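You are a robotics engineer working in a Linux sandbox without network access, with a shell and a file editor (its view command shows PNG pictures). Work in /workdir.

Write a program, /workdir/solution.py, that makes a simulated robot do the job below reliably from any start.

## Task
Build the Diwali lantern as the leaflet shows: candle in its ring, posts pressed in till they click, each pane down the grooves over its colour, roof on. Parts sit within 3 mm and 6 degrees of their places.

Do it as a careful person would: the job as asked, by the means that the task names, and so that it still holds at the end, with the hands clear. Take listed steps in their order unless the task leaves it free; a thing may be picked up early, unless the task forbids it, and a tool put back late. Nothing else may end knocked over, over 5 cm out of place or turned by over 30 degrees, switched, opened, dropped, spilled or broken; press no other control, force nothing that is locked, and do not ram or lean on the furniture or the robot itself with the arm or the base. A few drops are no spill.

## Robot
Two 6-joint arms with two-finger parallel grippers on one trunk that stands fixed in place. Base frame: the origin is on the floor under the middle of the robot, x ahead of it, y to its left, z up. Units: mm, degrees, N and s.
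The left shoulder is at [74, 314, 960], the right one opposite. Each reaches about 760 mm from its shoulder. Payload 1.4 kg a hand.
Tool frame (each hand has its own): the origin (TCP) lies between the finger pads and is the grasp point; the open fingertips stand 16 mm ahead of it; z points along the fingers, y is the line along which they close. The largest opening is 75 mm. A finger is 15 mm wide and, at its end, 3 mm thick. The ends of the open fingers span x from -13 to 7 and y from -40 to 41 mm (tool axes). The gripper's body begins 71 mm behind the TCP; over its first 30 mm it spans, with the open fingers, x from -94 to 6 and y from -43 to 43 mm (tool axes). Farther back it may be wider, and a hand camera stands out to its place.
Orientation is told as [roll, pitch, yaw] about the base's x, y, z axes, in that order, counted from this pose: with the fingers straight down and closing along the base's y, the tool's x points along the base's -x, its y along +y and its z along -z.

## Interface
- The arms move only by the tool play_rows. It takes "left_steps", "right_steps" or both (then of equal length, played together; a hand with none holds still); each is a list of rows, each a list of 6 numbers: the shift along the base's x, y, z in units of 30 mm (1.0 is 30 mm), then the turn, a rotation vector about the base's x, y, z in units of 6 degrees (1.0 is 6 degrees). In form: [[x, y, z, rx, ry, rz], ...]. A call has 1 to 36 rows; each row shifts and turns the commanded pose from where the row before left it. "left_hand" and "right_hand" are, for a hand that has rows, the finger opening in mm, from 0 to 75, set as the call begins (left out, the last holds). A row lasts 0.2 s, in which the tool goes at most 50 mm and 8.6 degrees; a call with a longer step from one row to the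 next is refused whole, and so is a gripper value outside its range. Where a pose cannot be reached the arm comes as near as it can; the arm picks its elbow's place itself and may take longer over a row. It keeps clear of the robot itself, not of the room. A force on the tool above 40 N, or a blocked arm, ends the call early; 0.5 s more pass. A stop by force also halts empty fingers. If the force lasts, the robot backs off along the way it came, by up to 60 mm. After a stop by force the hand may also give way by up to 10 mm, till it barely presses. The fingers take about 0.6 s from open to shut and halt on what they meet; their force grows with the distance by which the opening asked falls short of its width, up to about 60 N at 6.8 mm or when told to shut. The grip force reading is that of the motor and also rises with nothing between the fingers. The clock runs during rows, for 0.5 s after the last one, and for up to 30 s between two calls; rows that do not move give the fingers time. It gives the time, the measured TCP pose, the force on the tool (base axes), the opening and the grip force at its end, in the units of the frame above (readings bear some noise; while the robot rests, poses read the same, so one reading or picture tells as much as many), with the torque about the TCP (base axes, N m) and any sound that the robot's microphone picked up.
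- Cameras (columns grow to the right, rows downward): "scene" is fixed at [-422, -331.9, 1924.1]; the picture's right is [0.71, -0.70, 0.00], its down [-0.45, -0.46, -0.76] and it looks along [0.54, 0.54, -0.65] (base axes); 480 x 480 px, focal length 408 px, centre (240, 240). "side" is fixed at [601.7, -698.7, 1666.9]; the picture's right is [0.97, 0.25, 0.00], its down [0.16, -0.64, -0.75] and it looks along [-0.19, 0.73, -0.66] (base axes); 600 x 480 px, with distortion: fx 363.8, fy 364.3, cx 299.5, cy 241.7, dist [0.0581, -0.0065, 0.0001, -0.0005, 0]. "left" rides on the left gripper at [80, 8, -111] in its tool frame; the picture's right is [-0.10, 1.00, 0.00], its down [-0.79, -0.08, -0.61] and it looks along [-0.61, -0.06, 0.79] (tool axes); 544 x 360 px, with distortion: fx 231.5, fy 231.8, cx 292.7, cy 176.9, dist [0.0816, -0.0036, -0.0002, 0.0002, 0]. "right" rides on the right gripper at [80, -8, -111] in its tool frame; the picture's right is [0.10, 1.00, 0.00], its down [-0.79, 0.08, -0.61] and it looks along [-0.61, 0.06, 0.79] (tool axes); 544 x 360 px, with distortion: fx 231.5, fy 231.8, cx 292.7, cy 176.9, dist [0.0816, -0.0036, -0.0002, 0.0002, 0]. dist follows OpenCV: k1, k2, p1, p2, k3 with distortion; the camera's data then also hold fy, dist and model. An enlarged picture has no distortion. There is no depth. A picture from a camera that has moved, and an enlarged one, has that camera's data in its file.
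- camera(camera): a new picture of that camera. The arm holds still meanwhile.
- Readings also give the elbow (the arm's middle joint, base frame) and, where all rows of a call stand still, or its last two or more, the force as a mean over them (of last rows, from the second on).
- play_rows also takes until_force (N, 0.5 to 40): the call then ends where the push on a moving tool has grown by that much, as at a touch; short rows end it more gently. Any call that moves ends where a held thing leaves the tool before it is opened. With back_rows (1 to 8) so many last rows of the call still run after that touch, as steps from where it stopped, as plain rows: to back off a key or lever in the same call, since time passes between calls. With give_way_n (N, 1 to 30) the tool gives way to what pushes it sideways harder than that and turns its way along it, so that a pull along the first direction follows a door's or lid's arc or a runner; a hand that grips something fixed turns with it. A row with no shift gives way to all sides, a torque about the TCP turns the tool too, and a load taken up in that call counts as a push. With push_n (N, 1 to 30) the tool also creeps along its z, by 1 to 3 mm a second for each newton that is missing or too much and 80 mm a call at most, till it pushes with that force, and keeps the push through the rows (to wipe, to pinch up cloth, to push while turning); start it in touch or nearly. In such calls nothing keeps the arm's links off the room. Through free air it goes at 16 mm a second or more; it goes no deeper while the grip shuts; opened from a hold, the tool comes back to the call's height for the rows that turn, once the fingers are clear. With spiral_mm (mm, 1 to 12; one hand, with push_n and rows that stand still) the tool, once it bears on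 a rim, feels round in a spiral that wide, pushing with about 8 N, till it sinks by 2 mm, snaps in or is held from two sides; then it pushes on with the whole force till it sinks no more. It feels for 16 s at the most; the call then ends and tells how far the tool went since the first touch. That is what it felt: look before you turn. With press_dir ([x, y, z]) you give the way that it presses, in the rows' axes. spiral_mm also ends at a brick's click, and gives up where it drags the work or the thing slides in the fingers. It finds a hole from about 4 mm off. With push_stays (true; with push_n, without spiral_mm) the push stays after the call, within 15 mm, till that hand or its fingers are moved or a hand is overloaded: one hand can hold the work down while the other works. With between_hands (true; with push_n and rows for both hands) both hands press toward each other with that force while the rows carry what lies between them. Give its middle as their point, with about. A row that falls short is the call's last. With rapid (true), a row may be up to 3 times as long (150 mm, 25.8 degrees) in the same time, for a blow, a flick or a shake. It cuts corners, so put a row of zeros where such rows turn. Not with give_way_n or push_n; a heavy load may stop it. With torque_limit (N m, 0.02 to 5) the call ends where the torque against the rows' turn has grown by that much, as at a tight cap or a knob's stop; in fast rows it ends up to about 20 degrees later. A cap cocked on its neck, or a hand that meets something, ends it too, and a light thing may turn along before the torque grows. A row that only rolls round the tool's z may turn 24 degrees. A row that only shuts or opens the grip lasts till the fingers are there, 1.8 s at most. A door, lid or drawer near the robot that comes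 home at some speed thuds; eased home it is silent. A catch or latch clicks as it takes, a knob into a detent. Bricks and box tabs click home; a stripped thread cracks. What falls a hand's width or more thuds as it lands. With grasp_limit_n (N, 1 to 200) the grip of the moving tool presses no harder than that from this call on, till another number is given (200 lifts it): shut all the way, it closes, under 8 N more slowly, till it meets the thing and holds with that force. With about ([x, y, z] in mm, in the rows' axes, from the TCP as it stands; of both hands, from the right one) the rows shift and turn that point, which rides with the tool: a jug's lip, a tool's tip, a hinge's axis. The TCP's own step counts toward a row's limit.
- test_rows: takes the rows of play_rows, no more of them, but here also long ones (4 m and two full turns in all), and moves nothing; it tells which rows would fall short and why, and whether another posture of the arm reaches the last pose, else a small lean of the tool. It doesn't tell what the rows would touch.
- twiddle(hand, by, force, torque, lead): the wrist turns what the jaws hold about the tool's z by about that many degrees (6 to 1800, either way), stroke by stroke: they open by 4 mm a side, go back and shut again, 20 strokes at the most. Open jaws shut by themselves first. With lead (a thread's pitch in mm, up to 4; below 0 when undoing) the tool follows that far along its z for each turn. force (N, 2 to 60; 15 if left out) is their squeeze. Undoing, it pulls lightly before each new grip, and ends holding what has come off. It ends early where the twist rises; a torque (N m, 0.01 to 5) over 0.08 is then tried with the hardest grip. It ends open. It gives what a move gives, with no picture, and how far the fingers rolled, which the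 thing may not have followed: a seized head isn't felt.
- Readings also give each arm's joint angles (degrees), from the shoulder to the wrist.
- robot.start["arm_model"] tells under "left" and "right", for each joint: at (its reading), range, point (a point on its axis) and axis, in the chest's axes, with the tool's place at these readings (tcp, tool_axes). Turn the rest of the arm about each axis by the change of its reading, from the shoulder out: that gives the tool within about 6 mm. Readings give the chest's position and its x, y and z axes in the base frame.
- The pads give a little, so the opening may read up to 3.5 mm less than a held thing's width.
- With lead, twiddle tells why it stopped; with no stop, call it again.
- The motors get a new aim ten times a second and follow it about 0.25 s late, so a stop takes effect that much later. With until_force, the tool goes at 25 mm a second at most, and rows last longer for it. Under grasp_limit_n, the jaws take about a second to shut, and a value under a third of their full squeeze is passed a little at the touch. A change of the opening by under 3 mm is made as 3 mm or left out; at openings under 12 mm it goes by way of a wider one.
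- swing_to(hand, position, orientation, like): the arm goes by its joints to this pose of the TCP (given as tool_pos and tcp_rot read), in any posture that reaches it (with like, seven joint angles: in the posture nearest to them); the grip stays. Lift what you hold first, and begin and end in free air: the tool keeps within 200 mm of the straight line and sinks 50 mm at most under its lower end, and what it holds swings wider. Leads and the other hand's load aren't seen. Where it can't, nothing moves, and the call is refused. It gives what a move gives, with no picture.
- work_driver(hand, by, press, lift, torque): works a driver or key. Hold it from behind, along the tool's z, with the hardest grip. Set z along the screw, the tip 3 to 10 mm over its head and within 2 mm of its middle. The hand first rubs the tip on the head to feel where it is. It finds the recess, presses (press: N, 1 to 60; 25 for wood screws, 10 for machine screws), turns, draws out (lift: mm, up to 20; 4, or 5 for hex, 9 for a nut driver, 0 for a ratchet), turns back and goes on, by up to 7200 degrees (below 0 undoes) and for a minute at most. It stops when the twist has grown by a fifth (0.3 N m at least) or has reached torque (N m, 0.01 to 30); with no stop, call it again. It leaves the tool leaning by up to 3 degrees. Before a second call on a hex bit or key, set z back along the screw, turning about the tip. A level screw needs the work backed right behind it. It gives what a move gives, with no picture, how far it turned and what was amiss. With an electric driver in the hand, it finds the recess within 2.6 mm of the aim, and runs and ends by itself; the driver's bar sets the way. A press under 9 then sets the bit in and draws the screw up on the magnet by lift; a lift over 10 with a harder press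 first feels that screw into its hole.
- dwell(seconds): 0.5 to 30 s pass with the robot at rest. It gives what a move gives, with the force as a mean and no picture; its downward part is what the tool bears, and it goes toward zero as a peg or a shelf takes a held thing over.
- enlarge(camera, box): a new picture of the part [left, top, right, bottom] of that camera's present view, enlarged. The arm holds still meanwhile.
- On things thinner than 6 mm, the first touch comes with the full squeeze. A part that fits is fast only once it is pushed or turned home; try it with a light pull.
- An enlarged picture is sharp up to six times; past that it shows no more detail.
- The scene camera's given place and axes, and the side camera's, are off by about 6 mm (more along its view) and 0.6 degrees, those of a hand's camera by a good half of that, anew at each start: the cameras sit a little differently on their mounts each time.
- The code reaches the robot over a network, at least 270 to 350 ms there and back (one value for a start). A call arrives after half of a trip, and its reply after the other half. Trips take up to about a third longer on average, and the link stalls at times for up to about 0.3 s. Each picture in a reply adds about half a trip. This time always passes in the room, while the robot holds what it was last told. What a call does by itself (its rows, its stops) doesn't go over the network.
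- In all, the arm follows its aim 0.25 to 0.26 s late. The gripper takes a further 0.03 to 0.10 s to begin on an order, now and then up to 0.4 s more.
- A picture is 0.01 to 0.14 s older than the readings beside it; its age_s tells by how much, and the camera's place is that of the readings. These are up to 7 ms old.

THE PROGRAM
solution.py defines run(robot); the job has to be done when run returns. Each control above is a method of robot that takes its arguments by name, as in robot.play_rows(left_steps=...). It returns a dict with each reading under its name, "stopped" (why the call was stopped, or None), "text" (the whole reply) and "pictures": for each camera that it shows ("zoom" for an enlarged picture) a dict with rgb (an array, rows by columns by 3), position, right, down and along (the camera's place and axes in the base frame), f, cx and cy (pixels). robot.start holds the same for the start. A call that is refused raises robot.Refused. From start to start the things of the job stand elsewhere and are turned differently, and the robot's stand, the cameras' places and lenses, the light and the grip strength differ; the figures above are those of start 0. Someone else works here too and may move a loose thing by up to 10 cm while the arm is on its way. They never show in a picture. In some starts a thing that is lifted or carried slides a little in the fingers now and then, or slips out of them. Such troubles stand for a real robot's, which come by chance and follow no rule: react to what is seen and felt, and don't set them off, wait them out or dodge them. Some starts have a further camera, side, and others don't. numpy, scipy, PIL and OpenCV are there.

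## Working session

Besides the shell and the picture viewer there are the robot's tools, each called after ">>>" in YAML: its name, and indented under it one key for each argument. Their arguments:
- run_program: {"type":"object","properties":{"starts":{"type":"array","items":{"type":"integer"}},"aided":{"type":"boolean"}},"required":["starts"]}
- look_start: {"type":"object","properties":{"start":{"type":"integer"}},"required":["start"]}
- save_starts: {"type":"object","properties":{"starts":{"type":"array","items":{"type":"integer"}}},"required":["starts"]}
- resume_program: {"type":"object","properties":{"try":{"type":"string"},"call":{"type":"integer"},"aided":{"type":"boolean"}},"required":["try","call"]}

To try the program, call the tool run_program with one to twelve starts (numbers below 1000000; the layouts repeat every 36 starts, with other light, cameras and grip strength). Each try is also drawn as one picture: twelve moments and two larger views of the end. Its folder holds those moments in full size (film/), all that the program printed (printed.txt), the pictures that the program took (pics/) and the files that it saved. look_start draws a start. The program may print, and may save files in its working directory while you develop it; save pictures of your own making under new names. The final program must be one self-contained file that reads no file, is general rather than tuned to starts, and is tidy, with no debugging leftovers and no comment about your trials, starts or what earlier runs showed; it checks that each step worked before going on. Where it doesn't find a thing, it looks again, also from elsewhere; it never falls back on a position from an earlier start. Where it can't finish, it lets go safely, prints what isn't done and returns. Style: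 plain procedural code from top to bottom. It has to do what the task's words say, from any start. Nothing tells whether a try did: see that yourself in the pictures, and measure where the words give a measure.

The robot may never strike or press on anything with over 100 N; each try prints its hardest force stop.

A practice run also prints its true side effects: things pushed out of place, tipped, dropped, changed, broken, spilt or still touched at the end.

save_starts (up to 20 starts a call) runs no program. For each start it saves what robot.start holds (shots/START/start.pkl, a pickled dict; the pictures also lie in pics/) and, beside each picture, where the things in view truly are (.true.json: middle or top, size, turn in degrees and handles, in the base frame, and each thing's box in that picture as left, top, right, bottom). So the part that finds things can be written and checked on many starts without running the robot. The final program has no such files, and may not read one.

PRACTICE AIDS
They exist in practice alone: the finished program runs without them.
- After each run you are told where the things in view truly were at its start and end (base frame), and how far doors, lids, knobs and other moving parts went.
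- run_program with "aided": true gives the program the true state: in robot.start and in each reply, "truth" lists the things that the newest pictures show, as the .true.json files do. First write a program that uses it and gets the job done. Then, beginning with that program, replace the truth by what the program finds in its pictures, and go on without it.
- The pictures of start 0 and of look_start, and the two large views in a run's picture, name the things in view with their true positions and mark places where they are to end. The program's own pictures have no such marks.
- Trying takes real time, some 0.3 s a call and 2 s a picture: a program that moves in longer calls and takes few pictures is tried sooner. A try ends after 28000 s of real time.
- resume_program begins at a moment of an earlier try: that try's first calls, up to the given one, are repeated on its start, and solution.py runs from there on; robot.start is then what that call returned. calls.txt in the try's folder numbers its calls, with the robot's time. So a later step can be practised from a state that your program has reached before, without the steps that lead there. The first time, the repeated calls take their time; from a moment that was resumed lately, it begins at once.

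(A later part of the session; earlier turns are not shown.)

```bash
cd /workdir && wc -l src/*.py p3.py && cat src/a_geom.py src/b_arm.py
```

```text
   71 src/a_geom.py
  155 src/b_arm.py
  196 src/c_vision.py
   95 src/d_models.py
  138 src/e_find.py
   42 src/f_calib.py
  124 src/g_plan.py
  246 src/h_handle.py
   44 src/i_survey.py
   11 src/z_dbg.py
   37 p3.py
 1159 total
"""Builds the Diwali lantern: candle, six posts, six panes, roof.

Lengths are in mm and angles in degrees. A pose is a 4 x 4 matrix. Parts are measured by
fitting their edges to the hand cameras' pictures, always beside the place they go to.
"""
import itertools

import cv2
import numpy as np
from scipy.optimize import least_squares
from scipy.spatial import ConvexHull
from scipy.spatial.transform import Rotation
from scipy.special import ndtr

inv = np.linalg.inv
norm = np.linalg.norm


# ---------------------------------------------------------------- poses

def shift(x, y, z):
    T = np.eye(4)
    T[:3, 3] = x, y, z
    return T


def turn(axis, angle):
    i, j = {"x": (1, 2), "y": (2, 0), "z": (0, 1)}[axis]
    T = np.eye(4)
    T[i, i] = T[j, j] = np.cos(np.radians(angle))
    T[j, i] = np.sin(np.radians(angle))
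    T[i, j] = -T[j, i]
    return T


def pose_of(x):
    """Pose(s) from [shift, rotation vector]."""
    x = np.asarray(x, float)
    T = np.zeros(x.shape[:-1] + (4, 4))
    T[..., :3, :3] = Rotation.from_rotvec(x[..., 3:], degrees=True).as_matrix()
    T[..., :3, 3] = x[..., :3]
    T[..., 3, 3] = 1
    return T


def difference(A, B):
    """The shift and the turn, in base axes, that take pose A to pose B."""
    spin = Rotation.from_matrix(B[:3, :3] @ A[:3, :3].T).as_rotvec(degrees=True)
    return np.r_[B[:3, 3] - A[:3, 3], spin]


def apply(T, points):
    return np.asarray(points, float) @ T[:3, :3].T + T[:3, 3]


def yaw_of(T):
    return np.degrees(np.arctan2(T[1, 0], T[0, 0]))


def lean_of(T):
    return np.degrees(np.arccos(np.clip(T[2, 2], -1, 1)))


def standing(x, y, z, yaw=0):
    return shift(x, y, z) @ turn("z", yaw)


def wrap(angle, period=360):
    return (angle + period / 2) % period - period / 2


# ---------------------------------------------------------------- arms

HANDS = {"left": 1, "right": -1}
OTHER = {"left": "right", "right": "left"}
DOWN = np.diag([-1.0, 1, -1, 1])
STIFFNESS = np.array([1.3, 1.3, 1.3, 0.24, 0.2, 0.2])       # N m per degree
FRICTION = np.array([0.2, 0.55, 0.35, 0.25, 0.25, 0.25])    # degrees by which a moving joint trails
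RUN_UP = np.array([1.1, 1.8, 1.6, 1.4, 1.4, 1.4])           # degrees that surely take up friction and play
ARMS = {}


def forward(hand, q):
    return (shift(60, 300 * HANDS[hand], 960) @ turn("z", q[0]) @ shift(20, 0, 0) @ turn("y", q[1])
            @ shift(0, 0, 264) @ turn("y", q[2]) @ shift(245, 0, 60) @ turn("y", q[3]) @ shift(74, 0, 0)
            @ turn("z", q[4]) @ turn("x", q[5]) @ shift(166.3, 0, -44) @ turn("y", 90))


def inverse(hand, T):
    """Heading, shoulder, elbow, wrist pitch, yaw and roll; out of reach, the arm comes out stretched."""
    wrist = apply(T, [-44, 0, -166.3]) - [60, 300 * HANDS[hand], 960]
    heading = np.degrees(np.arctan2(wrist[1], wrist[0]))
    M = turn("z", -heading) @ T @ turn("y", -90)
    pitch, yaw = np.degrees([np.arctan2(-M[2, 0], M[0, 0]), np.arcsin(np.clip(M[1, 0], -1, 1))])
    N = turn("z", -yaw) @ turn("y", -pitch) @ M
    x = np.hypot(wrist[0], wrist[1]) - 20 - 74 * np.cos(np.radians(pitch))
    z = wrist[2] + 74 * np.sin(np.radians(pitch))
    span = np.hypot(x, z)
    shoulder = np.arctan2(x, z) - np.arccos(np.clip((264 ** 2 + span ** 2 - 245 ** 2 - 60 ** 2) / (528 * span), -1, 1))
    forearm = np.degrees(np.arctan2(264 * np.cos(shoulder) - z, x - 264 * np.sin(shoulder)) + np.arctan2(60, 245))
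    shoulder = np.degrees(shoulder)
    return np.array([heading, shoulder, forearm - shoulder, pitch - forearm, yaw, np.degrees(np.arctan2(N[2, 1], N[1, 1]))])


def joints_for(hand, T):
    return inverse(hand, T) - ARMS[hand]["offset"]


def margin(hand, T):
    """How many degrees the joints keep from the ends of their usable ranges at this pose."""
    q = joints_for(hand, T)
    return min((inverse(hand, T)[2] + 62) / 2, (q[2] + 62) / 2, 50 - q[2], q[1] + 40, *([84, 80, 110] - abs(q[3:])))


def tool(hand):
    return forward(hand, ARMS[hand]["q"] + ARMS[hand]["offset"])


def pointing(heading, tilt):
    """Fingers down, turned to a heading and tilted out along it."""
    return turn("z", heading) @ turn("y", -tilt) @ DOWN


def bearing(hand, point):
    return np.degrees(np.arctan2(point[1] - 300 * HANDS[hand], point[0] - 60))


def pose_in(reply, hand):
    T = shift(*reply[hand + "_tool_pos"])
    T[:3, :3] = Rotation.from_euler("xyz", reply[hand + "_tcp_rot"], degrees=True).as_matrix()
    return T @ DOWN


def take_readings(reply):
    for hand, arm in ARMS.items():
        arm["q"] = inverse(hand, pose_in(reply, hand))
        arm["width"] = reply[hand + "_grip_width"]


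def wake(robot):
    for hand, side in HANDS.items():
        mount = shift(80.5, 7.9 * side, -110.6) @ turn("z", 90 + 5.6 * side) @ turn("x", -37.74)
        ARMS[hand] = {"command": pose_in(robot.start, hand), "offset": np.zeros(6), "bias": np.zeros(6),
                      "sense": np.zeros(6), "mount": mount, "white": np.ones(3), "load": None}
    take_readings(robot.start)


def play(robot, hand, commands, stride=35, **options):
    """Sends the arm through these commanded poses. Returns the last reply, with all that was heard."""
    arm = ARMS[hand]
    rows, poses, heard = [], [arm["command"]], ""
    for T in commands:
        start, move = poses[-1], difference(poses[-1], T)
        count = int(np.ceil(max(norm(move[:3]) / stride, norm(move[3:]) / 7, 1e-3)))
        for k in range(1, count + 1):
            rows.append((move / count / [30, 30, 30, 6, 6, 6]).tolist())
            poses.append(shift(*start[:3, 3]) @ pose_of(move * k / count) @ shift(*-start[:3, 3]) @ start)
    for k in range(0, len(rows), 36):
        reply = robot.play_rows(**{hand + "_steps": rows[k:k + 36]}, **options)
        take_readings(reply)
        cut_short = reply["stopped"] or "out of reach" in reply["text"]
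        arm["command"] = pose_in(reply, hand) if cut_short else poses[min(k + 36, len(rows))]
        heard += "".join(line for line in reply["text"].splitlines() if line.startswith("heard"))
        dbg("play", hand, reply)  #DBG
        if cut_short:
            break
    return dict(reply, heard=heard, stopped=reply["stopped"] or ("out of reach" if cut_short else None))


def glide(robot, hand, path, stride=35, push=0, **options):
    """Follows a path of joint angles, leading each joint by its friction; push is a downward force."""
    arm = ARMS[hand]
    last, commands = arm["q"], []
    for q in path:
        arm["sense"] = np.where(abs(q - last) > 0.15, np.sign(q - last), arm["sense"])
        last = np.where(abs(q - last) > 0.15, q, last)
        lead = arm["bias"] + arm["sense"] * FRICTION
        if push:
            rise = [forward(hand, q + d)[2, 3] - forward(hand, q)[2, 3] for d in 0.01 * np.eye(6)]
            lead = lead - push * np.degrees(rise) / 10 / STIFFNESS
        commands.append(forward(hand, q + lead))
    return play(robot, hand, commands, stride, **options)


def between(hand, A, B, stride):
    """Poses on the way from A to B, which runs round the arm's foot as far as their bearings differ."""
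    foot = shift(60, 300 * HANDS[hand], 0)
    a, b = bearing(hand, A[:3, 3]), bearing(hand, B[:3, 3])
    whole = difference(A, B)
    count = int(np.ceil(max(norm(whole[:3]) / stride, norm(whole[3:]) / 6, 1e-3)))
    A, B = turn("z", -a) @ inv(foot) @ A, turn("z", -b) @ inv(foot) @ B
    move, at = difference(A, B), shift(*A[:3, 3])
    return [foot @ turn("z", a + (b - a) * s) @ at @ pose_of(move * s) @ inv(at) @ A for s in np.arange(1, count + 1) / count]


def move(robot, hand, poses, stride=30, **options):
    """Moves through these poses, with a short halt at each corner."""
    path, last = [], tool(hand)
    for T in poses:
        path += path[-1:] + [joints_for(hand, P) for P in between(hand, last, T, stride)]
        last = T
    return glide(robot, hand, path, 45, **options)


def land(robot, hand, T, drop=12, free=True, **options):
    """Comes straight down on T by drop, after a run-up that moves each joint the same way every time.

    In free air, what the arm misses by teaches it how far to lead its joints."""
    arm = ARMS[hand]
    goal = joints_for(hand, T)
    fall = goal - joints_for(hand, shift(0, 0, drop) @ T)
    still = abs(fall) < np.minimum(1.0, 12 / drop)
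    fall[still] = 0
    top = goal - fall * (1 + 10 / drop) - still * RUN_UP
    count = int(np.ceil(drop / 7))
    path = [top, top, (top + goal - fall) / 2] + [goal - fall * (1 - k / count) for k in range(count + 1)] + [goal]
    reply = glide(robot, hand, path, 25, **options)
    if free and not reply["stopped"]:
        arm["bias"] += np.clip(0.5 * (goal - arm["q"]), -0.5, 0.5)
    return reply


def set_fingers(robot, hand, opening, **options):
    return play(robot, hand, [ARMS[hand]["command"]] * 5, **{hand + "_hand": opening}, **options)
```

```bash
cd /workdir && cat src/c_vision.py src/d_models.py
```

```text
# ---------------------------------------------------------------- edge models

def make_model(solids=(), prints=(), spacing=2.0):
    """Edge samples of convex solids (corner lists) and of flat printed outlines (corners, normal)."""
    edges, hulls = [], []
    for corners in solids:
        hull = ConvexHull(corners)
        hulls.append(np.unique(hull.equations.round(4), axis=0))
        for face, (ends, others) in enumerate(zip(hull.simplices, hull.neighbors)):
            for k, other in enumerate(others):
                n1, n2 = hull.equations[face, :3], hull.equations[other, :3]
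                if other > face and n1 @ n2 < 0.9995:
                    edges.append((hull.points[ends[k - 1]], hull.points[ends[k - 2]], n1, n2, n1 @ n2 < 0.93))
    for corners, normal in prints:
        edges += [(a, b, normal, normal, True) for a, b in zip(corners, np.roll(corners, 1, 0))]
    rows = []
    for a, b, n1, n2, crisp in edges:
        length = norm(b - a)
        count = int(np.ceil(length / spacing / max(1, (length / 12) ** 0.5)))
        if length > 1.2:
            rows += [np.r_[a + (b - a) * (k + 0.5) / count, (b - a) / length, n1, n2, crisp] for k in range(count)]
    corners = np.vstack(list(solids) + [c for c, _ in prints])
    middle = (corners.min(0) + corners.max(0)) / 2
    return {"samples": np.array(rows), "hulls": hulls, "middle": middle, "reach": norm(corners - middle, axis=1).max()}


def combine(pieces):
    """One model from (model, pose) pairs."""
    samples, hulls = [], []
    for model, T in pieces:
        s, R = model["samples"], T[:3, :3]
        samples.append(np.c_[apply(T, s[:, :3]), s[:, 3:6] @ R.T, s[:, 6:9] @ R.T, s[:, 9:12] @ R.T, s[:, 12]])
        hulls += [planes @ inv(T) for planes in model["hulls"]]
    samples = np.vstack(samples)
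    middle = samples[:, :3].mean(0)
    return {"samples": samples, "hulls": hulls, "middle": middle, "reach": norm(samples[:, :3] - middle, axis=1).max() + 3}


def hidden(model, T, eye, points):
    """Which points the model, at pose T, hides from the eye."""
    back = inv(T)
    eye, points = apply(back, eye), apply(back, points)
    rays = eye - points
    rays /= norm(rays, axis=1)[:, None]
    covered = np.zeros(len(points), bool)
    near = np.flatnonzero(norm(np.cross(model["middle"] - points, rays), axis=1) < model["reach"])
    for planes in model["hulls"]:
        height = points[near] @ planes[:, :3].T + planes[:, 3] + 0.03
        rate = rays[near] @ planes[:, :3].T + 1e-9
        enter = np.where(rate < 0, -height / rate, 0).max(1)
        leave = np.where(rate > 0, -height / rate, 1e9).min(1)
        covered[near] |= leave > np.maximum(enter, 0) + 0.1
    return covered


def project(view, points):
    c = (points - view["pose"][:3, 3]) @ view["pose"][:3, :3]
    return c[..., :2] / np.maximum(c[..., 2:], 1) * view["f"] + view["centre"]


def in_picture(view, uv, margin=3):
    return ((uv > margin) & (uv < np.array(view["rgb"].shape[1::-1]) - 1 - margin)).all(-1)


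def visible(view, model, T, others):
    """The model's edge samples that this view can show: points and directions in the model's frame."""
    s = model["samples"]
    eye = view["pose"][:3, 3]
    rays = apply(inv(T), eye) - s[:, :3]
    rays /= norm(rays, axis=1)[:, None]
    f1, f2 = (rays * s[:, 6:9]).sum(1), (rays * s[:, 9:12]).sum(1)
    drawn = np.where(s[:, 12] > 0, np.maximum(f1, f2) > 0.08, f1 * f2 < 0)
    s = s[drawn & in_picture(view, project(view, apply(T, s[:, :3])))]
    for blocker, pose in [(model, T)] + list(others) + [(m, view["pose"] @ P) for m, P in view["hand"]]:
        s = s[~hidden(blocker, pose, eye, apply(T, s[:, :3]))]
    return s[:, :3], s[:, 3:6]


def outline(view, T, points, directions):
    """Pixels and pixel normals of edge samples."""
    uv = project(view, apply(T, points))
    along = project(view, apply(T, points + 0.1 * directions)) - uv
    along /= norm(along, axis=1)[:, None] + 1e-9
    return uv, np.c_[-along[:, 1], along[:, 0]]


def sample(image, uv):
    flat = uv.reshape(len(uv), -1, 2).astype(np.float32)
    values = cv2.remap(image, flat, None, cv2.INTER_LINEAR, borderMode=cv2.BORDER_CONSTANT)
    return values.reshape(uv.shape[:-1] + image.shape[2:])


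def add_edges(view):
    """Stores the picture's colour gradients and its edge directions (doubled angle, 0 to 1 long)."""
    logs = np.log(view["rgb"].astype(np.float32) + 20)
    opponent = logs @ np.float32([[0.33, 0.8, 0.4], [0.33, -0.8, 0.4], [0.33, 0, -0.8]])
    opponent = cv2.GaussianBlur(opponent, (0, 0), 0.9)
    gx, gy = cv2.Sobel(opponent, -1, 1, 0) / 8, cv2.Sobel(opponent, -1, 0, 1) / 8
    xx, yy, xy = (gx * gx).sum(2), (gy * gy).sum(2), (gx * gy).sum(2)
    power = xx + yy
    view["floor"] = max(3 * np.sqrt(np.percentile(power, 25)), 0.008)
    view["tensor"] = np.dstack([xx, xy, yy])
    scale = cv2.dilate(power, np.ones((5, 5))) + view["floor"] ** 2 * 2
    view["field"] = np.dstack([xx - yy, 2 * xy]) / scale[..., None]


def search(views, seen, T, frame, spans, step):
    """The pose on a grid round T (spans along and about the frame's axes) that meets the most edges."""
    points = np.vstack([p for p, _ in seen])
    local = apply(inv(frame) @ T, points)
    levers = [np.sqrt((np.delete(local, k, 1) ** 2).sum(1).mean()) for k in range(3)]
    steps = np.r_[step, step, step, np.degrees(step / np.array(levers))]
    axes = [np.linspace(-s, s, 2 * int(np.ceil(s / d)) + 1) for s, d in zip(spans, steps)]
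    grid = np.array(list(itertools.product(*axes)))
    poses = frame @ pose_of(grid) @ inv(frame) @ T
    score, count = np.zeros(len(grid)), 0
    for view, (points, directions) in zip(views, seen):
        if len(points) < 8:
            continue
        chosen = np.random.default_rng(0).permutation(len(points))[:250]
        points, normals = points[chosen], outline(view, T, points[chosen], directions[chosen])[1]
        doubled = np.c_[normals[:, 0] ** 2 - normals[:, 1] ** 2, 2 * normals[:, 0] * normals[:, 1]]
        pixels = view["f"] / norm(apply(T, points.mean(0)) - view["pose"][:3, 3])
        field = cv2.GaussianBlur(view["field"], (0, 0), max(0.5, 0.4 * step * pixels))
        relative = (inv(view["pose"]) @ poses)[:, :3].astype(np.float32)
        points = np.c_[points, np.ones(len(points))].T.astype(np.float32)
        for k in range(0, len(grid), 4000):
            c = relative[k:k + 4000] @ points
            uv = np.moveaxis(c[:, :2] / np.maximum(c[:, 2:], 1), 1, 2) * view["f"] + np.float32(view["centre"])
            score[k:k + 4000] += np.einsum("gnk,nk->g", sample(field, uv), doubled)
        count += points.shape[1]
    score *= 1 - 0.1 * ((grid / (np.array(spans) + 1e-9)) ** 2).mean(1)
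    return poses[score.argmax()]


def nearest_edges(view, uv, normals, radius):
    """For each sample, how far along its normal the likeliest edge lies, and how clear it is."""
    offsets = np.arange(-np.ceil(radius) - 1, np.ceil(radius) + 1.1, 0.5)
    spots = uv[:, None] + offsets[:, None] * normals[:, None]
    along = np.c_[normals[:, 1], -normals[:, 0]][:, None]
    tensor = sum(sample(view["tensor"], spots + k * along) for k in (-1.2, 0, 1.2)) / 3
    nx, ny = normals[:, :1], normals[:, 1:]
    across = tensor[..., 0] * nx * nx + 2 * tensor[..., 1] * nx * ny + tensor[..., 2] * ny * ny
    slope = np.sqrt(np.maximum(across, 0))
    aligned = across > 0.75 * (tensor[..., 0] + tensor[..., 2])
    peak = (slope[:, 1:-1] >= slope[:, :-2]) & (slope[:, 1:-1] > slope[:, 2:]) & aligned[:, 1:-1]
    clear = peak * np.clip(slope[:, 1:-1] / view["floor"] - 0.7, 0, None)
    clear /= clear + 1.5
    best = (clear * np.exp(-(offsets[1:-1] / radius) ** 2)).argmax(1)
    rows = np.arange(len(uv))
    a, b, c = slope[rows, best], slope[rows, best + 1], slope[rows, best + 2]
    return offsets[best + 1] + 0.25 * np.clip((c - a) / (2 * b - a - c + 1e-9), -1, 1), clear[rows, best]


def fit(views, model, T, trust, spans=None, step=1.0, frame=None, others=()):
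    """Fits the model to the views from pose T; trust and spans refer to the frame's six axes.

    Returns the pose, the share of its edges that the pictures show, and the pose's covariance."""
    frame = T if frame is None else frame
    seen = [visible(view, model, T, others) for view in views]
    if sum(len(p) for p, _ in seen) < 16:
        return T, 0.0, np.diag(np.square(trust))
    start = T
    if spans is not None:
        T = search(views, seen, T, frame, spans, step)
    stiffness = np.diag(1 / np.square(trust))
    for stage, radius in enumerate((1.5 * step, step, 0.7 * step, 0.5, 0.4, 0.4)):
        if stage in (0, 3):
            seen = [visible(view, model, T, others) for view in views]
        here = T @ inv(start) @ frame
        slopes, gaps, weights, scales = [], [], [], []
        for view, (points, directions) in zip(views, seen):
            if len(points) < 4:
                continue
            uv, normals = outline(view, T, points, directions)
            pixels = view["f"] / norm(apply(T, points.mean(0)) - view["pose"][:3, 3])
            gap, clear = nearest_edges(view, uv, normals, max(radius * pixels, 1.5))
            nudged = here @ pose_of(0.01 * np.eye(6)) @ inv(here) @ T
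            slopes.append(np.array([((project(view, apply(N, points)) - uv) * normals).sum(1) / 0.01 for N in nudged]).T)
            gaps.append(gap)
            weights.append(clear)
            scales.append(np.full(len(gap), max(0.45 * radius * pixels, 0.6)))
        if not gaps:
            return start, 0.0, inv(stiffness)
        J, gap, weight, scale = map(np.concatenate, (slopes, gaps, weights, scales))
        drift = difference(np.eye(4), inv(frame) @ here)
        x = np.zeros(6)
        for _ in range(6):
            w = 0.25 * weight / (1 + ((gap - J @ x) / scale) ** 2) ** 2 / scale ** 2
            information = J.T @ (J * w[:, None]) + stiffness
            x = np.linalg.solve(information, J.T @ (w * gap) - stiffness @ drift)
        T = here @ pose_of(x) @ inv(here) @ T
    share = ((abs(gap - J @ x) < 1.6 * scale) & (weight > 0.2)).mean()
    return T, share, inv(information)


# ---------------------------------------------------------------- the kit

def ring(radius, z, count, start=0.0):
    a = np.radians(start + np.arange(count) * 360 / count)
    return np.c_[radius * np.cos(a), radius * np.sin(a), np.full(count, z)]


def around(points):
    """Six copies, 60 degrees apart."""
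    return [apply(turn("z", 60 * k), points) for k in range(6)]


def mirrored(points):
    return np.array([(x, s * y, z) for x, y, z in points for s in (1, -1)], float)


def base_model():
    """Origin in the middle of the top face; side k faces 60 k degrees."""
    marks = [np.array([(a, -20.3, 0.8), (b, -20.3, 0.8), (b, 20.3, 0.8), (a, 20.3, 0.8)]) for a, b in ((40.3, 57.95), (63.3, 73.9))]
    flat = around(marks[0]) + around(marks[1]) + around(ring(5.93, 0, 6, 30) + SOCKETS[0]) + [ring(23.5, 8, 24), ring(21, 8, 24)]
    return make_model([np.vstack([ring(87.7, 0, 6, 30), ring(87.7, -13.6, 6, 30)])], [(m, (0, 0, 1)) for m in flat], 1.6)


def post_model():
    """Origin where the peg meets the body; grooves face 0, 60, ... degrees."""
    section = [(10.57, 0)] + [apply(turn("z", -30), (r, 1.89, 0))[:2] for r in (5.88, 10.03)]
    rib = mirrored([(x, y, z) for x, y in section for z in (0, 106.8)] + [(10, 2.04, 112), (6.5, 0.3, 112)])
    core = np.vstack([ring(6.79, z, 6, 30) for z in (0, 112)])
    peg = np.vstack([ring(5.7, 0, 6), ring(5.7, -8.5, 6), ring(4.3, -10, 6)])
    return make_model([core, peg] + around(apply(turn("z", 30), rib)))


def pane_model(half=28.35, across=20.25, up=20.3, apart=32.85, middle=53.1):
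    """Origin in the middle of the lower edge; the faces look along x."""
    sheet = mirrored([(x, y, z) for x in (-1.5, 1.5) for y, z in ((half - 3, 0), (half, 3), (half, 105), (half - 3, 108))])
    petal = np.array([(0, 0.14, 0), (0, 0.58, 0.16), (0, 1, 0), (0, 0.58, -0.16)])
    return make_model([sheet], [(apply(turn("x", 45 * k), petal) * (0, size * across, size * up) + (1.5 * face, 0, z), (face, 0, 0))
                                for size, z in ((0.52, middle - apart), (1, middle), (0.52, middle + apart)) for k in range(8) for face in (1, -1)], 4)


def roof_model():
    """Origin in the middle of the lower rim; sides face as the base's do."""
    cover = np.vstack([ring(86.6, 0, 6, 30), ring(86.6, 11.6, 6, 30), ring(8, 42.3, 6, 30)])
    knob = np.vstack([ring(10.74, 51.6, 24), ring(10.74, 65, 24), ring(3.3, 74, 24)])
    return make_model([cover, knob])


def candle_model():
    """Origin in the middle of the foot."""
    flame = np.vstack([ring(2.5, 44, 24), ring(4.2, 50, 24), ring(0.8, 62, 24)])
    return make_model([np.vstack([ring(19, 0, 32), ring(18.8, 41.2, 32)]), flame], [(ring(15.1, 41.6, 24), (0, 0, 1))])


SOCKETS = ring(70, 0, 6, 30)
BASE, POST, PANE, ROOF, CANDLE = base_model(), post_model(), pane_model(), roof_model(), candle_model()
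FINGER_CORNERS = np.array([(4.3, 0, 16), (4.3, 3.05, 16), (-7.1, 0, 15.6), (-7.1, 3.05, 15.6),
                           (11, 0, -57), (11, 11.25, -57), (-63.4, 0, -57), (-63.4, 3.05, -57)])
FINGER = make_model([FINGER_CORNERS])
PALM = make_model([mirrored([(x, 50, z) for x in (-94, 14) for z in (-60, -170)])])
FLIP = np.diag([1.0, -1, 1, 1])


def gripper(hand):
    """The hand's solids, with their poses in the tool frame."""
    half = shift(0, ARMS[hand]["width"] / 2, 0)
    return [(FINGER, half), (FINGER, FLIP @ half), (PALM, np.eye(4))]


def look(robot, hand, points=None, pad=8):
    """An undistorted picture from the hand's camera, zoomed in on these points if any are given."""
    arm = ARMS[hand]
    pose = tool(hand) @ arm["mount"]
    box = np.array([0, 0, 544, 360.0])
    if points is not None:
        c = apply(inv(pose), points)
        ray = c[:, :2] / np.maximum(c[:, 2:], 20)
        uv = np.clip(ray * (1 + 0.08 * (ray ** 2).sum(1)[:, None]) * 231.5 + (292.7, 176.9), 0, box[2:])
        half = box[2:] / 2 * np.clip(((np.ptp(uv, axis=0) + 2 * pad) / box[2:]).max(), 1 / 6, 1)
        middle = np.clip((uv.min(0) + uv.max(0)) / 2, half, box[2:] - half)
        box = np.r_[middle - half, middle + half]
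    picture = robot.enlarge(camera=hand, box=box.round().astype(int).tolist())["pictures"]["zoom"]
    view = {"rgb": np.asarray(picture["rgb"], np.uint8), "pose": pose, "f": picture["f"], "q": arm["q"].copy(), "white": arm["white"],
            "centre": np.array([picture["cx"], picture["cy"]]),
            "hand": [(model, inv(pose) @ tool(h) @ T) for h in (hand, OTHER[hand]) for model, T in gripper(h)]}
    add_edges(view)
    dbg("look", hand, view)  #DBG
    return view


def viewpoint(hand, target, heading, tilt, distance, roll=0, aim=21):
    """The tool pose from which the camera sees the target at this distance, aim degrees clear of the fingertips."""
    T = turn("z", heading) @ turn("x", roll) @ pointing(0, tilt)
    return shift(*(target - apply(T @ ARMS[hand]["mount"] @ turn("x", aim), (0, 0, distance)))) @ T
```

```bash
cd /workdir && cat src/e_find.py src/f_calib.py src/g_plan.py
```

```text
# ---------------------------------------------------------------- finding things by colour

HUES = {"pink": (322, 20), "green": (148, 32), "yellow": (48, 13)}


def ramp(value, low, high):
    return np.clip((value - low) / (high - low), 0, 1)


def colour_maps(view):
    """How much each pixel looks like each colour of the kit; the grey fingers give the white balance."""
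    if "maps" in view:
        return view["maps"]
    hsv = cv2.cvtColor(cv2.GaussianBlur(view["rgb"] / view["white"], (0, 0), 0.8).astype(np.float32), cv2.COLOR_RGB2HSV)
    hue, strength, value = hsv[..., 0], hsv[..., 1], hsv[..., 2] / np.percentile(hsv[..., 2], 85)

    def like(middle, width, weakest):
        return ramp(abs(wrap(hue - middle)), width + 5, width - 3) * ramp(strength, weakest - 0.08, weakest + 0.04) * ramp(value, 0.1, 0.2)

    maps = {name: like(*HUES[name], 0.5 if name == "yellow" else 0.35) for name in HUES}
    maps["vivid"] = np.max(list(maps.values()), 0)
    maps["dark"] = ramp(value, 0.72, 0.55) * ramp(strength, 0.45, 0.3)
    maps["red"], maps["gold"], maps["flame"] = like(358, 12, 0.35), like(36, 18, 0.62), like(36, 11, 0.42) * ramp(value, 0.6, 0.8)
    maps["pale"] = ramp(value, 0.55, 0.75) * ramp(strength, 0.3, 0.18)
    maps["bright"] = ramp(value / cv2.medianBlur(hsv[..., 2] / np.percentile(hsv[..., 2], 85), 5), 1.0, 1.1)
    maps["open"] = np.ones(hue.shape, np.float32)
    for model, T in view["hand"]:
        corners = apply(view["pose"] @ T, model["samples"][:, :3])
        corners = corners[apply(inv(view["pose"]), corners)[:, 2] > 15]
        if len(corners):
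            cv2.fillConvexPoly(maps["open"], cv2.convexHull(project(view, corners).astype(np.int32)), 0)
    view["maps"] = {name: (image * maps["open"]).astype(np.float32) for name, image in maps.items()}
    return view["maps"]


def scan(views, pattern, z, yaws=(0,), step=4.0, apart=30, most=8):
    """The likeliest places for a thing standing at height z, as (score, pose), the best first.

    The pattern lists (colour, wanted or not, points in the thing's frame)."""
    x, y = np.meshgrid(np.arange(170, 720, step), np.arange(-640, 640, step), indexing="ij")
    spots = np.c_[x.ravel(), y.ravel(), np.full(x.size, z)]
    best, best_yaw = np.zeros(len(spots)), np.zeros(len(spots))
    for yaw in yaws:
        logs, weights = np.zeros(len(spots)), np.zeros(len(spots))
        for view in views:
            maps = colour_maps(view)
            first = apply(turn("z", yaw), pattern[0][2])
            tried = np.flatnonzero(in_picture(view, project(view, spots + first.mean(0))))
            score, weight = np.ones(len(tried)), np.ones(len(tried))
            for colour, wanted, points in pattern:
                live = np.flatnonzero((score > 0.05) & (weight > 0))
                for part in np.array_split(live, len(live) // 20000 + 1) if len(live) else ():
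                    uv = project(view, spots[tried[part], None] + apply(turn("z", yaw), points))
                    free = sample(maps["open"], uv).mean(1)
                    share = sample(maps[colour], uv).mean(1) / (free + 1e-6)
                    score[part] *= share if wanted else 1 - 0.7 * share
                    weight[part] = np.minimum(weight[part], ramp(free, 0.55, 0.9))
            logs[tried] += weight * np.sqrt(score)
            weights[tried] += weight
        total = (logs / np.maximum(weights, 1)) ** 2
        best_yaw[total > best] = yaw
        best = np.maximum(best, total)
    best = cv2.GaussianBlur(best.reshape(x.shape), (0, 0), 0.7).ravel()
    found = []
    while len(found) < most and best.max() > 0.1:
        k = best.argmax()
        found.append((best[k], standing(*spots[k], best_yaw[k])))
        best[norm(spots - spots[k], axis=1) < apart] = 0
    return found


def column(heights, y=0):
    return np.array([(0, y, z) for z in heights], float)


MARKS = ((0, 40.3, 57.95), (0, 63.3, 73.9), (1, -20.3, 20.3))
BASE_LOOKS = [("vivid", True, np.vstack(around([(49, -13, 0), (49, 13, 0), (68, -13, 0), (68, 13, 0)]))),
              ("dark", True, np.vstack([ring(r, 0, 6, 30) for r in (31, 54, 80)] + [ring(32, 0, 6)]))]
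POST_LOOKS = [("gold", True, column(range(25, 110, 12))), ("gold", True, ring(3, 110, 4)), ("gold", False, ring(19, 112, 10))]
ROOF_LOOKS = [("red", True, np.vstack([ring(76, 16, 6, 30), ring(64, 17, 6), ring(40, 32, 6)])), ("red", False, ring(88, 6, 6))]
CANDLE_LOOKS = [("flame", True, column((48, 51, 54))), ("pale", True, ring(16, 42, 12)), ("flame", False, ring(14, 50, 8)),
                ("red", False, ring(30, 30, 12))]


def pane_looks(colour):
    return [(colour, True, mirrored([(0, 21, z) for z in (75, 88, 101)])), (colour, False, mirrored([(0, 36, z) for z in (75, 88, 101)])),
            (colour, False, mirrored([(0, 15, 119)]))]


def white_of(view):
    """The colour of the fingers in a wide picture, scaled to a mean of one."""
    pad = [(x, 0, z) for z in range(-45, -10, 2) for x in range(-20, 0, 2)]
    colour = np.vstack([sample(view["rgb"], project(view, apply(view["pose"] @ T, pad))) for _, T in view["hand"][:2]]).mean(0)
    return colour / colour.mean()


def ray_frame(view, point):
    """A frame at the point whose z runs toward the camera."""
    z = view["pose"][:3, 3] - point
    z /= norm(z)
    y = np.cross(z, view["pose"][:3, 0])
    y /= norm(y)
    T = shift(*point)
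    T[:3, :3] = np.c_[np.cross(y, z), y, z]
    return T


def overlay_base(view, T):
    """Lays the base's colour marks over those in the picture, from a rough pose."""
    x, y = np.meshgrid(np.arange(26, 76, 3.0), np.arange(-36, 37, 3.0))
    side = np.c_[x.ravel(), y.ravel(), np.zeros(x.size)][(abs(y) < 0.577 * x).ravel()]
    frame, maps = ray_frame(view, T[:3, 3]), colour_maps(view)
    pixels = view["f"] / norm(T[:3, 3] - view["pose"][:3, 3])
    points, guess = apply(inv(frame) @ T, np.vstack(around(side))), np.zeros(6)
    for blur in (5.0, 2.5):
        image = cv2.GaussianBlur(maps["vivid"], (0, 0), blur * pixels * 0.9)
        band = [ndtr((side[:, k] - a) / blur) - ndtr((side[:, k] - b) / blur) for k, a, b in MARKS]
        wanted = np.tile((band[0] + band[1]) * band[2], 6)
        usable = sample(cv2.erode(maps["open"], np.ones((7, 7)), borderValue=0), project(view, apply(frame @ pose_of(guess), points)))

        def misfit(g):
            return np.r_[(sample(image, project(view, apply(frame @ pose_of(g - 100), points))) - wanted) * usable,
                         (g - 100) / [30, 30, 60, 8, 8, 10] * 0.4]

        guess = least_squares(misfit, guess + 100, diff_step=0.005, loss="cauchy", f_scale=0.2, max_nfev=15).x - 100
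    return frame @ pose_of(guess) @ inv(frame) @ T


def find_base(view, heights):
    """The base in one picture, with no idea where it is; None if it is not there."""
    places = [p for z in heights for p in scan([view], BASE_LOOKS, z, range(0, 60, 10), 5.0, most=1)]
    for _, T in sorted(places, key=lambda p: -p[0])[:3]:
        T, share, _ = fit([view], BASE, overlay_base(view, T), [15, 15, 15, 4, 4, 4], None, 1.5)
        if share > 0.45 and lean_of(T) < 12:
            return T
    return None


# ---------------------------------------------------------------- calibration

def fit_mount(view, hand):
    """Corrects the camera's place on the hand from a picture of the open fingers."""
    arm = ARMS[hand]
    corners = FINGER_CORNERS + (0, arm["width"] / 2, 0)
    fingers, T = make_model([corners, corners * (1, -1, 1)], spacing=1.0), view["pose"] @ inv(arm["mount"])
    bare = [dict(view, hand=[])]
    T = fit(bare, fingers, T, [4, 4, 4, 0.3, 0.3, 0.3], [10, 10, 9, 0, 0, 0], 0.7, ray_frame(view, T[:3, 3]))[0]
    T, share, _ = fit(bare, fingers, T, [4, 4, 4, 0.3, 0.3, 0.3], None, 0.5)
    if share > 0.5:
        arm["mount"] = inv(T) @ view["pose"]
    return share > 0.5


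def calibrate(sightings):
    """Finds the joints' offsets from sightings (hand, joint angles, base in the camera, covariance) of the base.

    Returns the base's pose."""
    def seen(hand, q, M):
        return forward(hand, q) @ ARMS[hand]["mount"] @ M

    poses = [seen(hand, q + ARMS[hand]["offset"], M) for hand, q, M, _ in sightings]
    guess = standing(*np.median([T[:3, 3] for T in poses], 0), yaw_of(poses[0]))
    terms = []
    for (hand, q, M, spread), T in zip(sightings, poses):
        M = M @ turn("z", 60 * round((yaw_of(guess) - yaw_of(T)) / 60))
        J = np.array([difference(seen(hand, q, M), seen(hand, q + d, M)) for d in 0.15 * np.eye(6)])
        axes = np.kron(np.eye(2), T[:3, :3])
        terms.append((hand, q, M, inv(np.linalg.cholesky(J.T @ J + axes @ spread @ axes.T + np.diag([0.3] * 3 + [0.01] * 3)))))

    def misfit(x):
        offsets, B = dict(zip(HANDS, x[:12].reshape(2, 6))), guess @ standing(*x[12:])
        return np.concatenate([W @ difference(B, seen(hand, q + offsets[hand], M)) for hand, q, M, W in terms] + [x[:12] / 2.0])

    result = least_squares(misfit, np.zeros(16), loss="soft_l1", f_scale=2)
    for hand, offset in zip(HANDS, result.x[:12].reshape(2, 6)):
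        ARMS[hand]["offset"] = offset
    dbg("calib", result.x, result.fun)  #DBG
    return guess @ standing(*result.x[12:])


# ---------------------------------------------------------------- planning

# For each kind: upright columns (x, y, top, radius) that hold it, how high it is gripped and with which point of
# the pads, the angle at which it repeats, its width, the opening and force to take it, and its lowest point.
KINDS = {
    "base": dict(model=BASE, columns=[(0, 0, 8, 24), (0, 0, 0, 88)], grip=0.5, pad=(1, 0, 16), repeat=15,
                 width=47, opening=64, force=40, foot=-14),
    "candle": dict(model=CANDLE, columns=[(0, 0, 42, 19), (0, 0, 62, 5)], grip=27, pad=(-2, 0, 4), repeat=15,
                   width=38, opening=66, force=30, foot=0),
    "post": dict(model=POST, columns=[(0, 0, 112, 10.6)], grip=90, pad=(-3, 0, 4), repeat=60,
                 width=20, opening=46, force=200, foot=-10),
    "pane": dict(model=PANE, columns=[(0, y, 108, 4) for y in range(-24, 25, 12)], grip=93, pad=(-2, 0, 8), repeat=180,
                 width=56.7, opening=75, force=25, foot=0),
    "roof": dict(model=ROOF, columns=[(0, 0, 74, 11), (0, 0, 33, 45), (0, 0, 16, 87)], grip=58, pad=(-2, 0, 7), repeat=60,
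                 width=21.5, opening=55, force=200, foot=0)}
# Heights over the seat: to measure at, to feel whether it has entered, and to let go at.
SEATING = {"candle": (19, -1, -1), "post": (21, 2, 0), "pane": (122, 100, 33), "roof": (21, -1, -1)}
FIXTURES = {"post": make_model([mirrored([(x, 30, z) for x in (-30, 30) for z in (-0.1, -14)])]),
            "pane": make_model([mirrored([(x, 35, z) for x in (-8, 8) for z in (0, 21)])])}
BODY = np.array([(80, 0, -111, 24), (45, 0, -112, 18), (-44, 0, -150, 45), (-44, 0, -215, 45)]
                + [(x, y, -90, 32) for x in (-18, -62) for y in (-22, 22)], float)
FINGERS = np.array([(x, y, z, r) for x, z, r in ((-3, 2, 16), (-20, -40, 30)) for y in (-40, 40)], float)
PARTS = []


def placed_at(T, balls):
    balls = np.asarray(balls, float)
    return np.c_[apply(T, balls[:, :3]), balls[:, 3]]


def standing_parts(but=None):
    return [p for p in PARTS if p is not but and p["pose"] is not None]


def columns_of(parts):
    return np.vstack([[(0, 0, 0, 1)]] + [placed_at(p["pose"], KINDS[p["kind"]]["columns"]) for p in parts])


def clearance(balls, columns):
    aside = np.maximum(norm(balls[:, None, :2] - columns[:, :2], axis=2) - columns[:, 3], 0)
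    return (np.hypot(aside, np.maximum(balls[:, None, 2] - columns[:, 2], 0)) - balls[:, 3:]).min()


def slack(hand, T, columns):
    """Roughly how many mm the hand keeps from the parts, the robot's own body and the end of its reach."""
    balls = placed_at(T, BODY)
    x, y, z = balls[0, :3]
    return min(3 * margin(hand, T), clearance(balls, columns), max(x - 185, z - 897),
               np.hypot(x - 60, abs(y) - 300) - 94, T[0, 3] - 215)


def hands_apart(A, B):
    a, b = placed_at(A, np.vstack([BODY, FINGERS])), placed_at(B, np.vstack([BODY, FINGERS]))
    return (norm(a[:, None, :3] - b[:, :3], axis=2) - a[:, 3:] - b[:, 3]).min()


def grip_on(kind, tilt, heading=0):
    """The tool's pose in the part's frame."""
    return shift(0, 0, KINDS[kind]["grip"]) @ pointing(heading, tilt) @ shift(*-np.array(KINDS[kind]["pad"], float))


def raised(hand, T, z):
    """The pose lifted to height z, and drawn in toward the arm as far as that needs."""
    T = shift(0, 0, max(z - T[2, 3], 0)) @ T
    inward = standing(0, 0, 0, bearing(hand, T[:3, 3]))[:3, 0] * -10
    for _ in range(9):
        if inverse(hand, T)[2] > -52:
            break
        T = shift(*inward) @ T
    return T


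def way_out(hand, kind, pose, grip, rise, columns):
    """The tool's poses from a part's place up to carrying height, and the slack on that way."""
    T = pose @ grip
    hanging = T[2, 3] - pose[2, 3] - KINDS[kind]["foot"]
    poses = [T, shift(0, 0, rise) @ T]
    poses.append(raised(hand, poses[1], columns[:, 2].max() + 18 + hanging))
    room = min(slack(hand, P, columns) for P in poses)
    if room > -20 and norm(poses[2][:2, 3] - T[:2, 3]) > 1:
        foot = [(x, y, KINDS[kind]["foot"] + r, r) for x, y, _, r in KINDS[kind]["columns"]]
        room = min(room, *[clearance(placed_at(P @ inv(grip), foot), columns) for P in between(hand, poses[1], poses[2], 20)])
    return poses, room


def turns_for(hand, pose, repeat):
    """The turns about its own axis that leave a part looking the same and suit the arm."""
    ahead = bearing(hand, pose[:3, 3]) - yaw_of(pose)
    return [a for a in range(0, 360, repeat) if abs(wrap(a - ahead)) < 100]


def plan_carry(hand, part, goal, lift, lower):
    """The tilt that serves best both where the part stands and at its goal, as (slack, tilt, turn here, turn there)."""
    kind, columns, plans = part["kind"], columns_of(standing_parts(part)), []
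    for tilt in range(-5, 56, 5):
        ends = []
        for pose, rise in ((part["pose"], lift), (goal, lower)):
            ends.append(max((min(way_out(hand, kind, pose @ turn("z", a), grip_on(kind, tilt), rise, columns)[1], 15)
                             - 0.01 * abs(wrap(yaw_of(pose) + a - bearing(hand, pose[:3, 3]))), a)
                            for a in turns_for(hand, pose, KINDS[kind]["repeat"])))
        plans.append((min(ends)[0] - 0.3 * abs(tilt - 18), min(ends)[0], tilt, ends[0][1], ends[1][1]))
    return max(plans)[1:]


def plan_watch(hand, target, work):
    """A pose from which the idle hand sees the target well and keeps clear of the working hand's poses."""
    columns, parts, plans = columns_of(standing_parts()), standing_parts(), []
    across = yaw_of(work[-1] @ DOWN) + 90
    for heading, tilt, distance in itertools.product(np.arange(0, 121, 15) * -HANDS[hand], (15, 25, 35), (330, 390, 450, 510)):
        T = viewpoint(hand, target, heading, tilt, distance, aim=12)
        room = min(slack(hand, T, columns), T[2, 3] - columns[:, 2].max() - 45, 12)
        if room > -10:
            room = min(room, *[hands_apart(T, P) - 25 for P in work])
            plans.append((room - distance / 60 - abs(wrap(heading - across, 180)) / 15, T))
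    plans = sorted(plans, key=lambda plan: -plan[0])[:12]
    spots = target + ring(9, 0, 6)

    def merit(plan):
        eye = (plan[1] @ ARMS[hand]["mount"])[:3, 3]
        return plan[0] - 8 * np.any([hidden(KINDS[p["kind"]]["model"], p["pose"], eye, spots) for p in parts], 0).mean()

    return max(plans, key=merit)[1]
```

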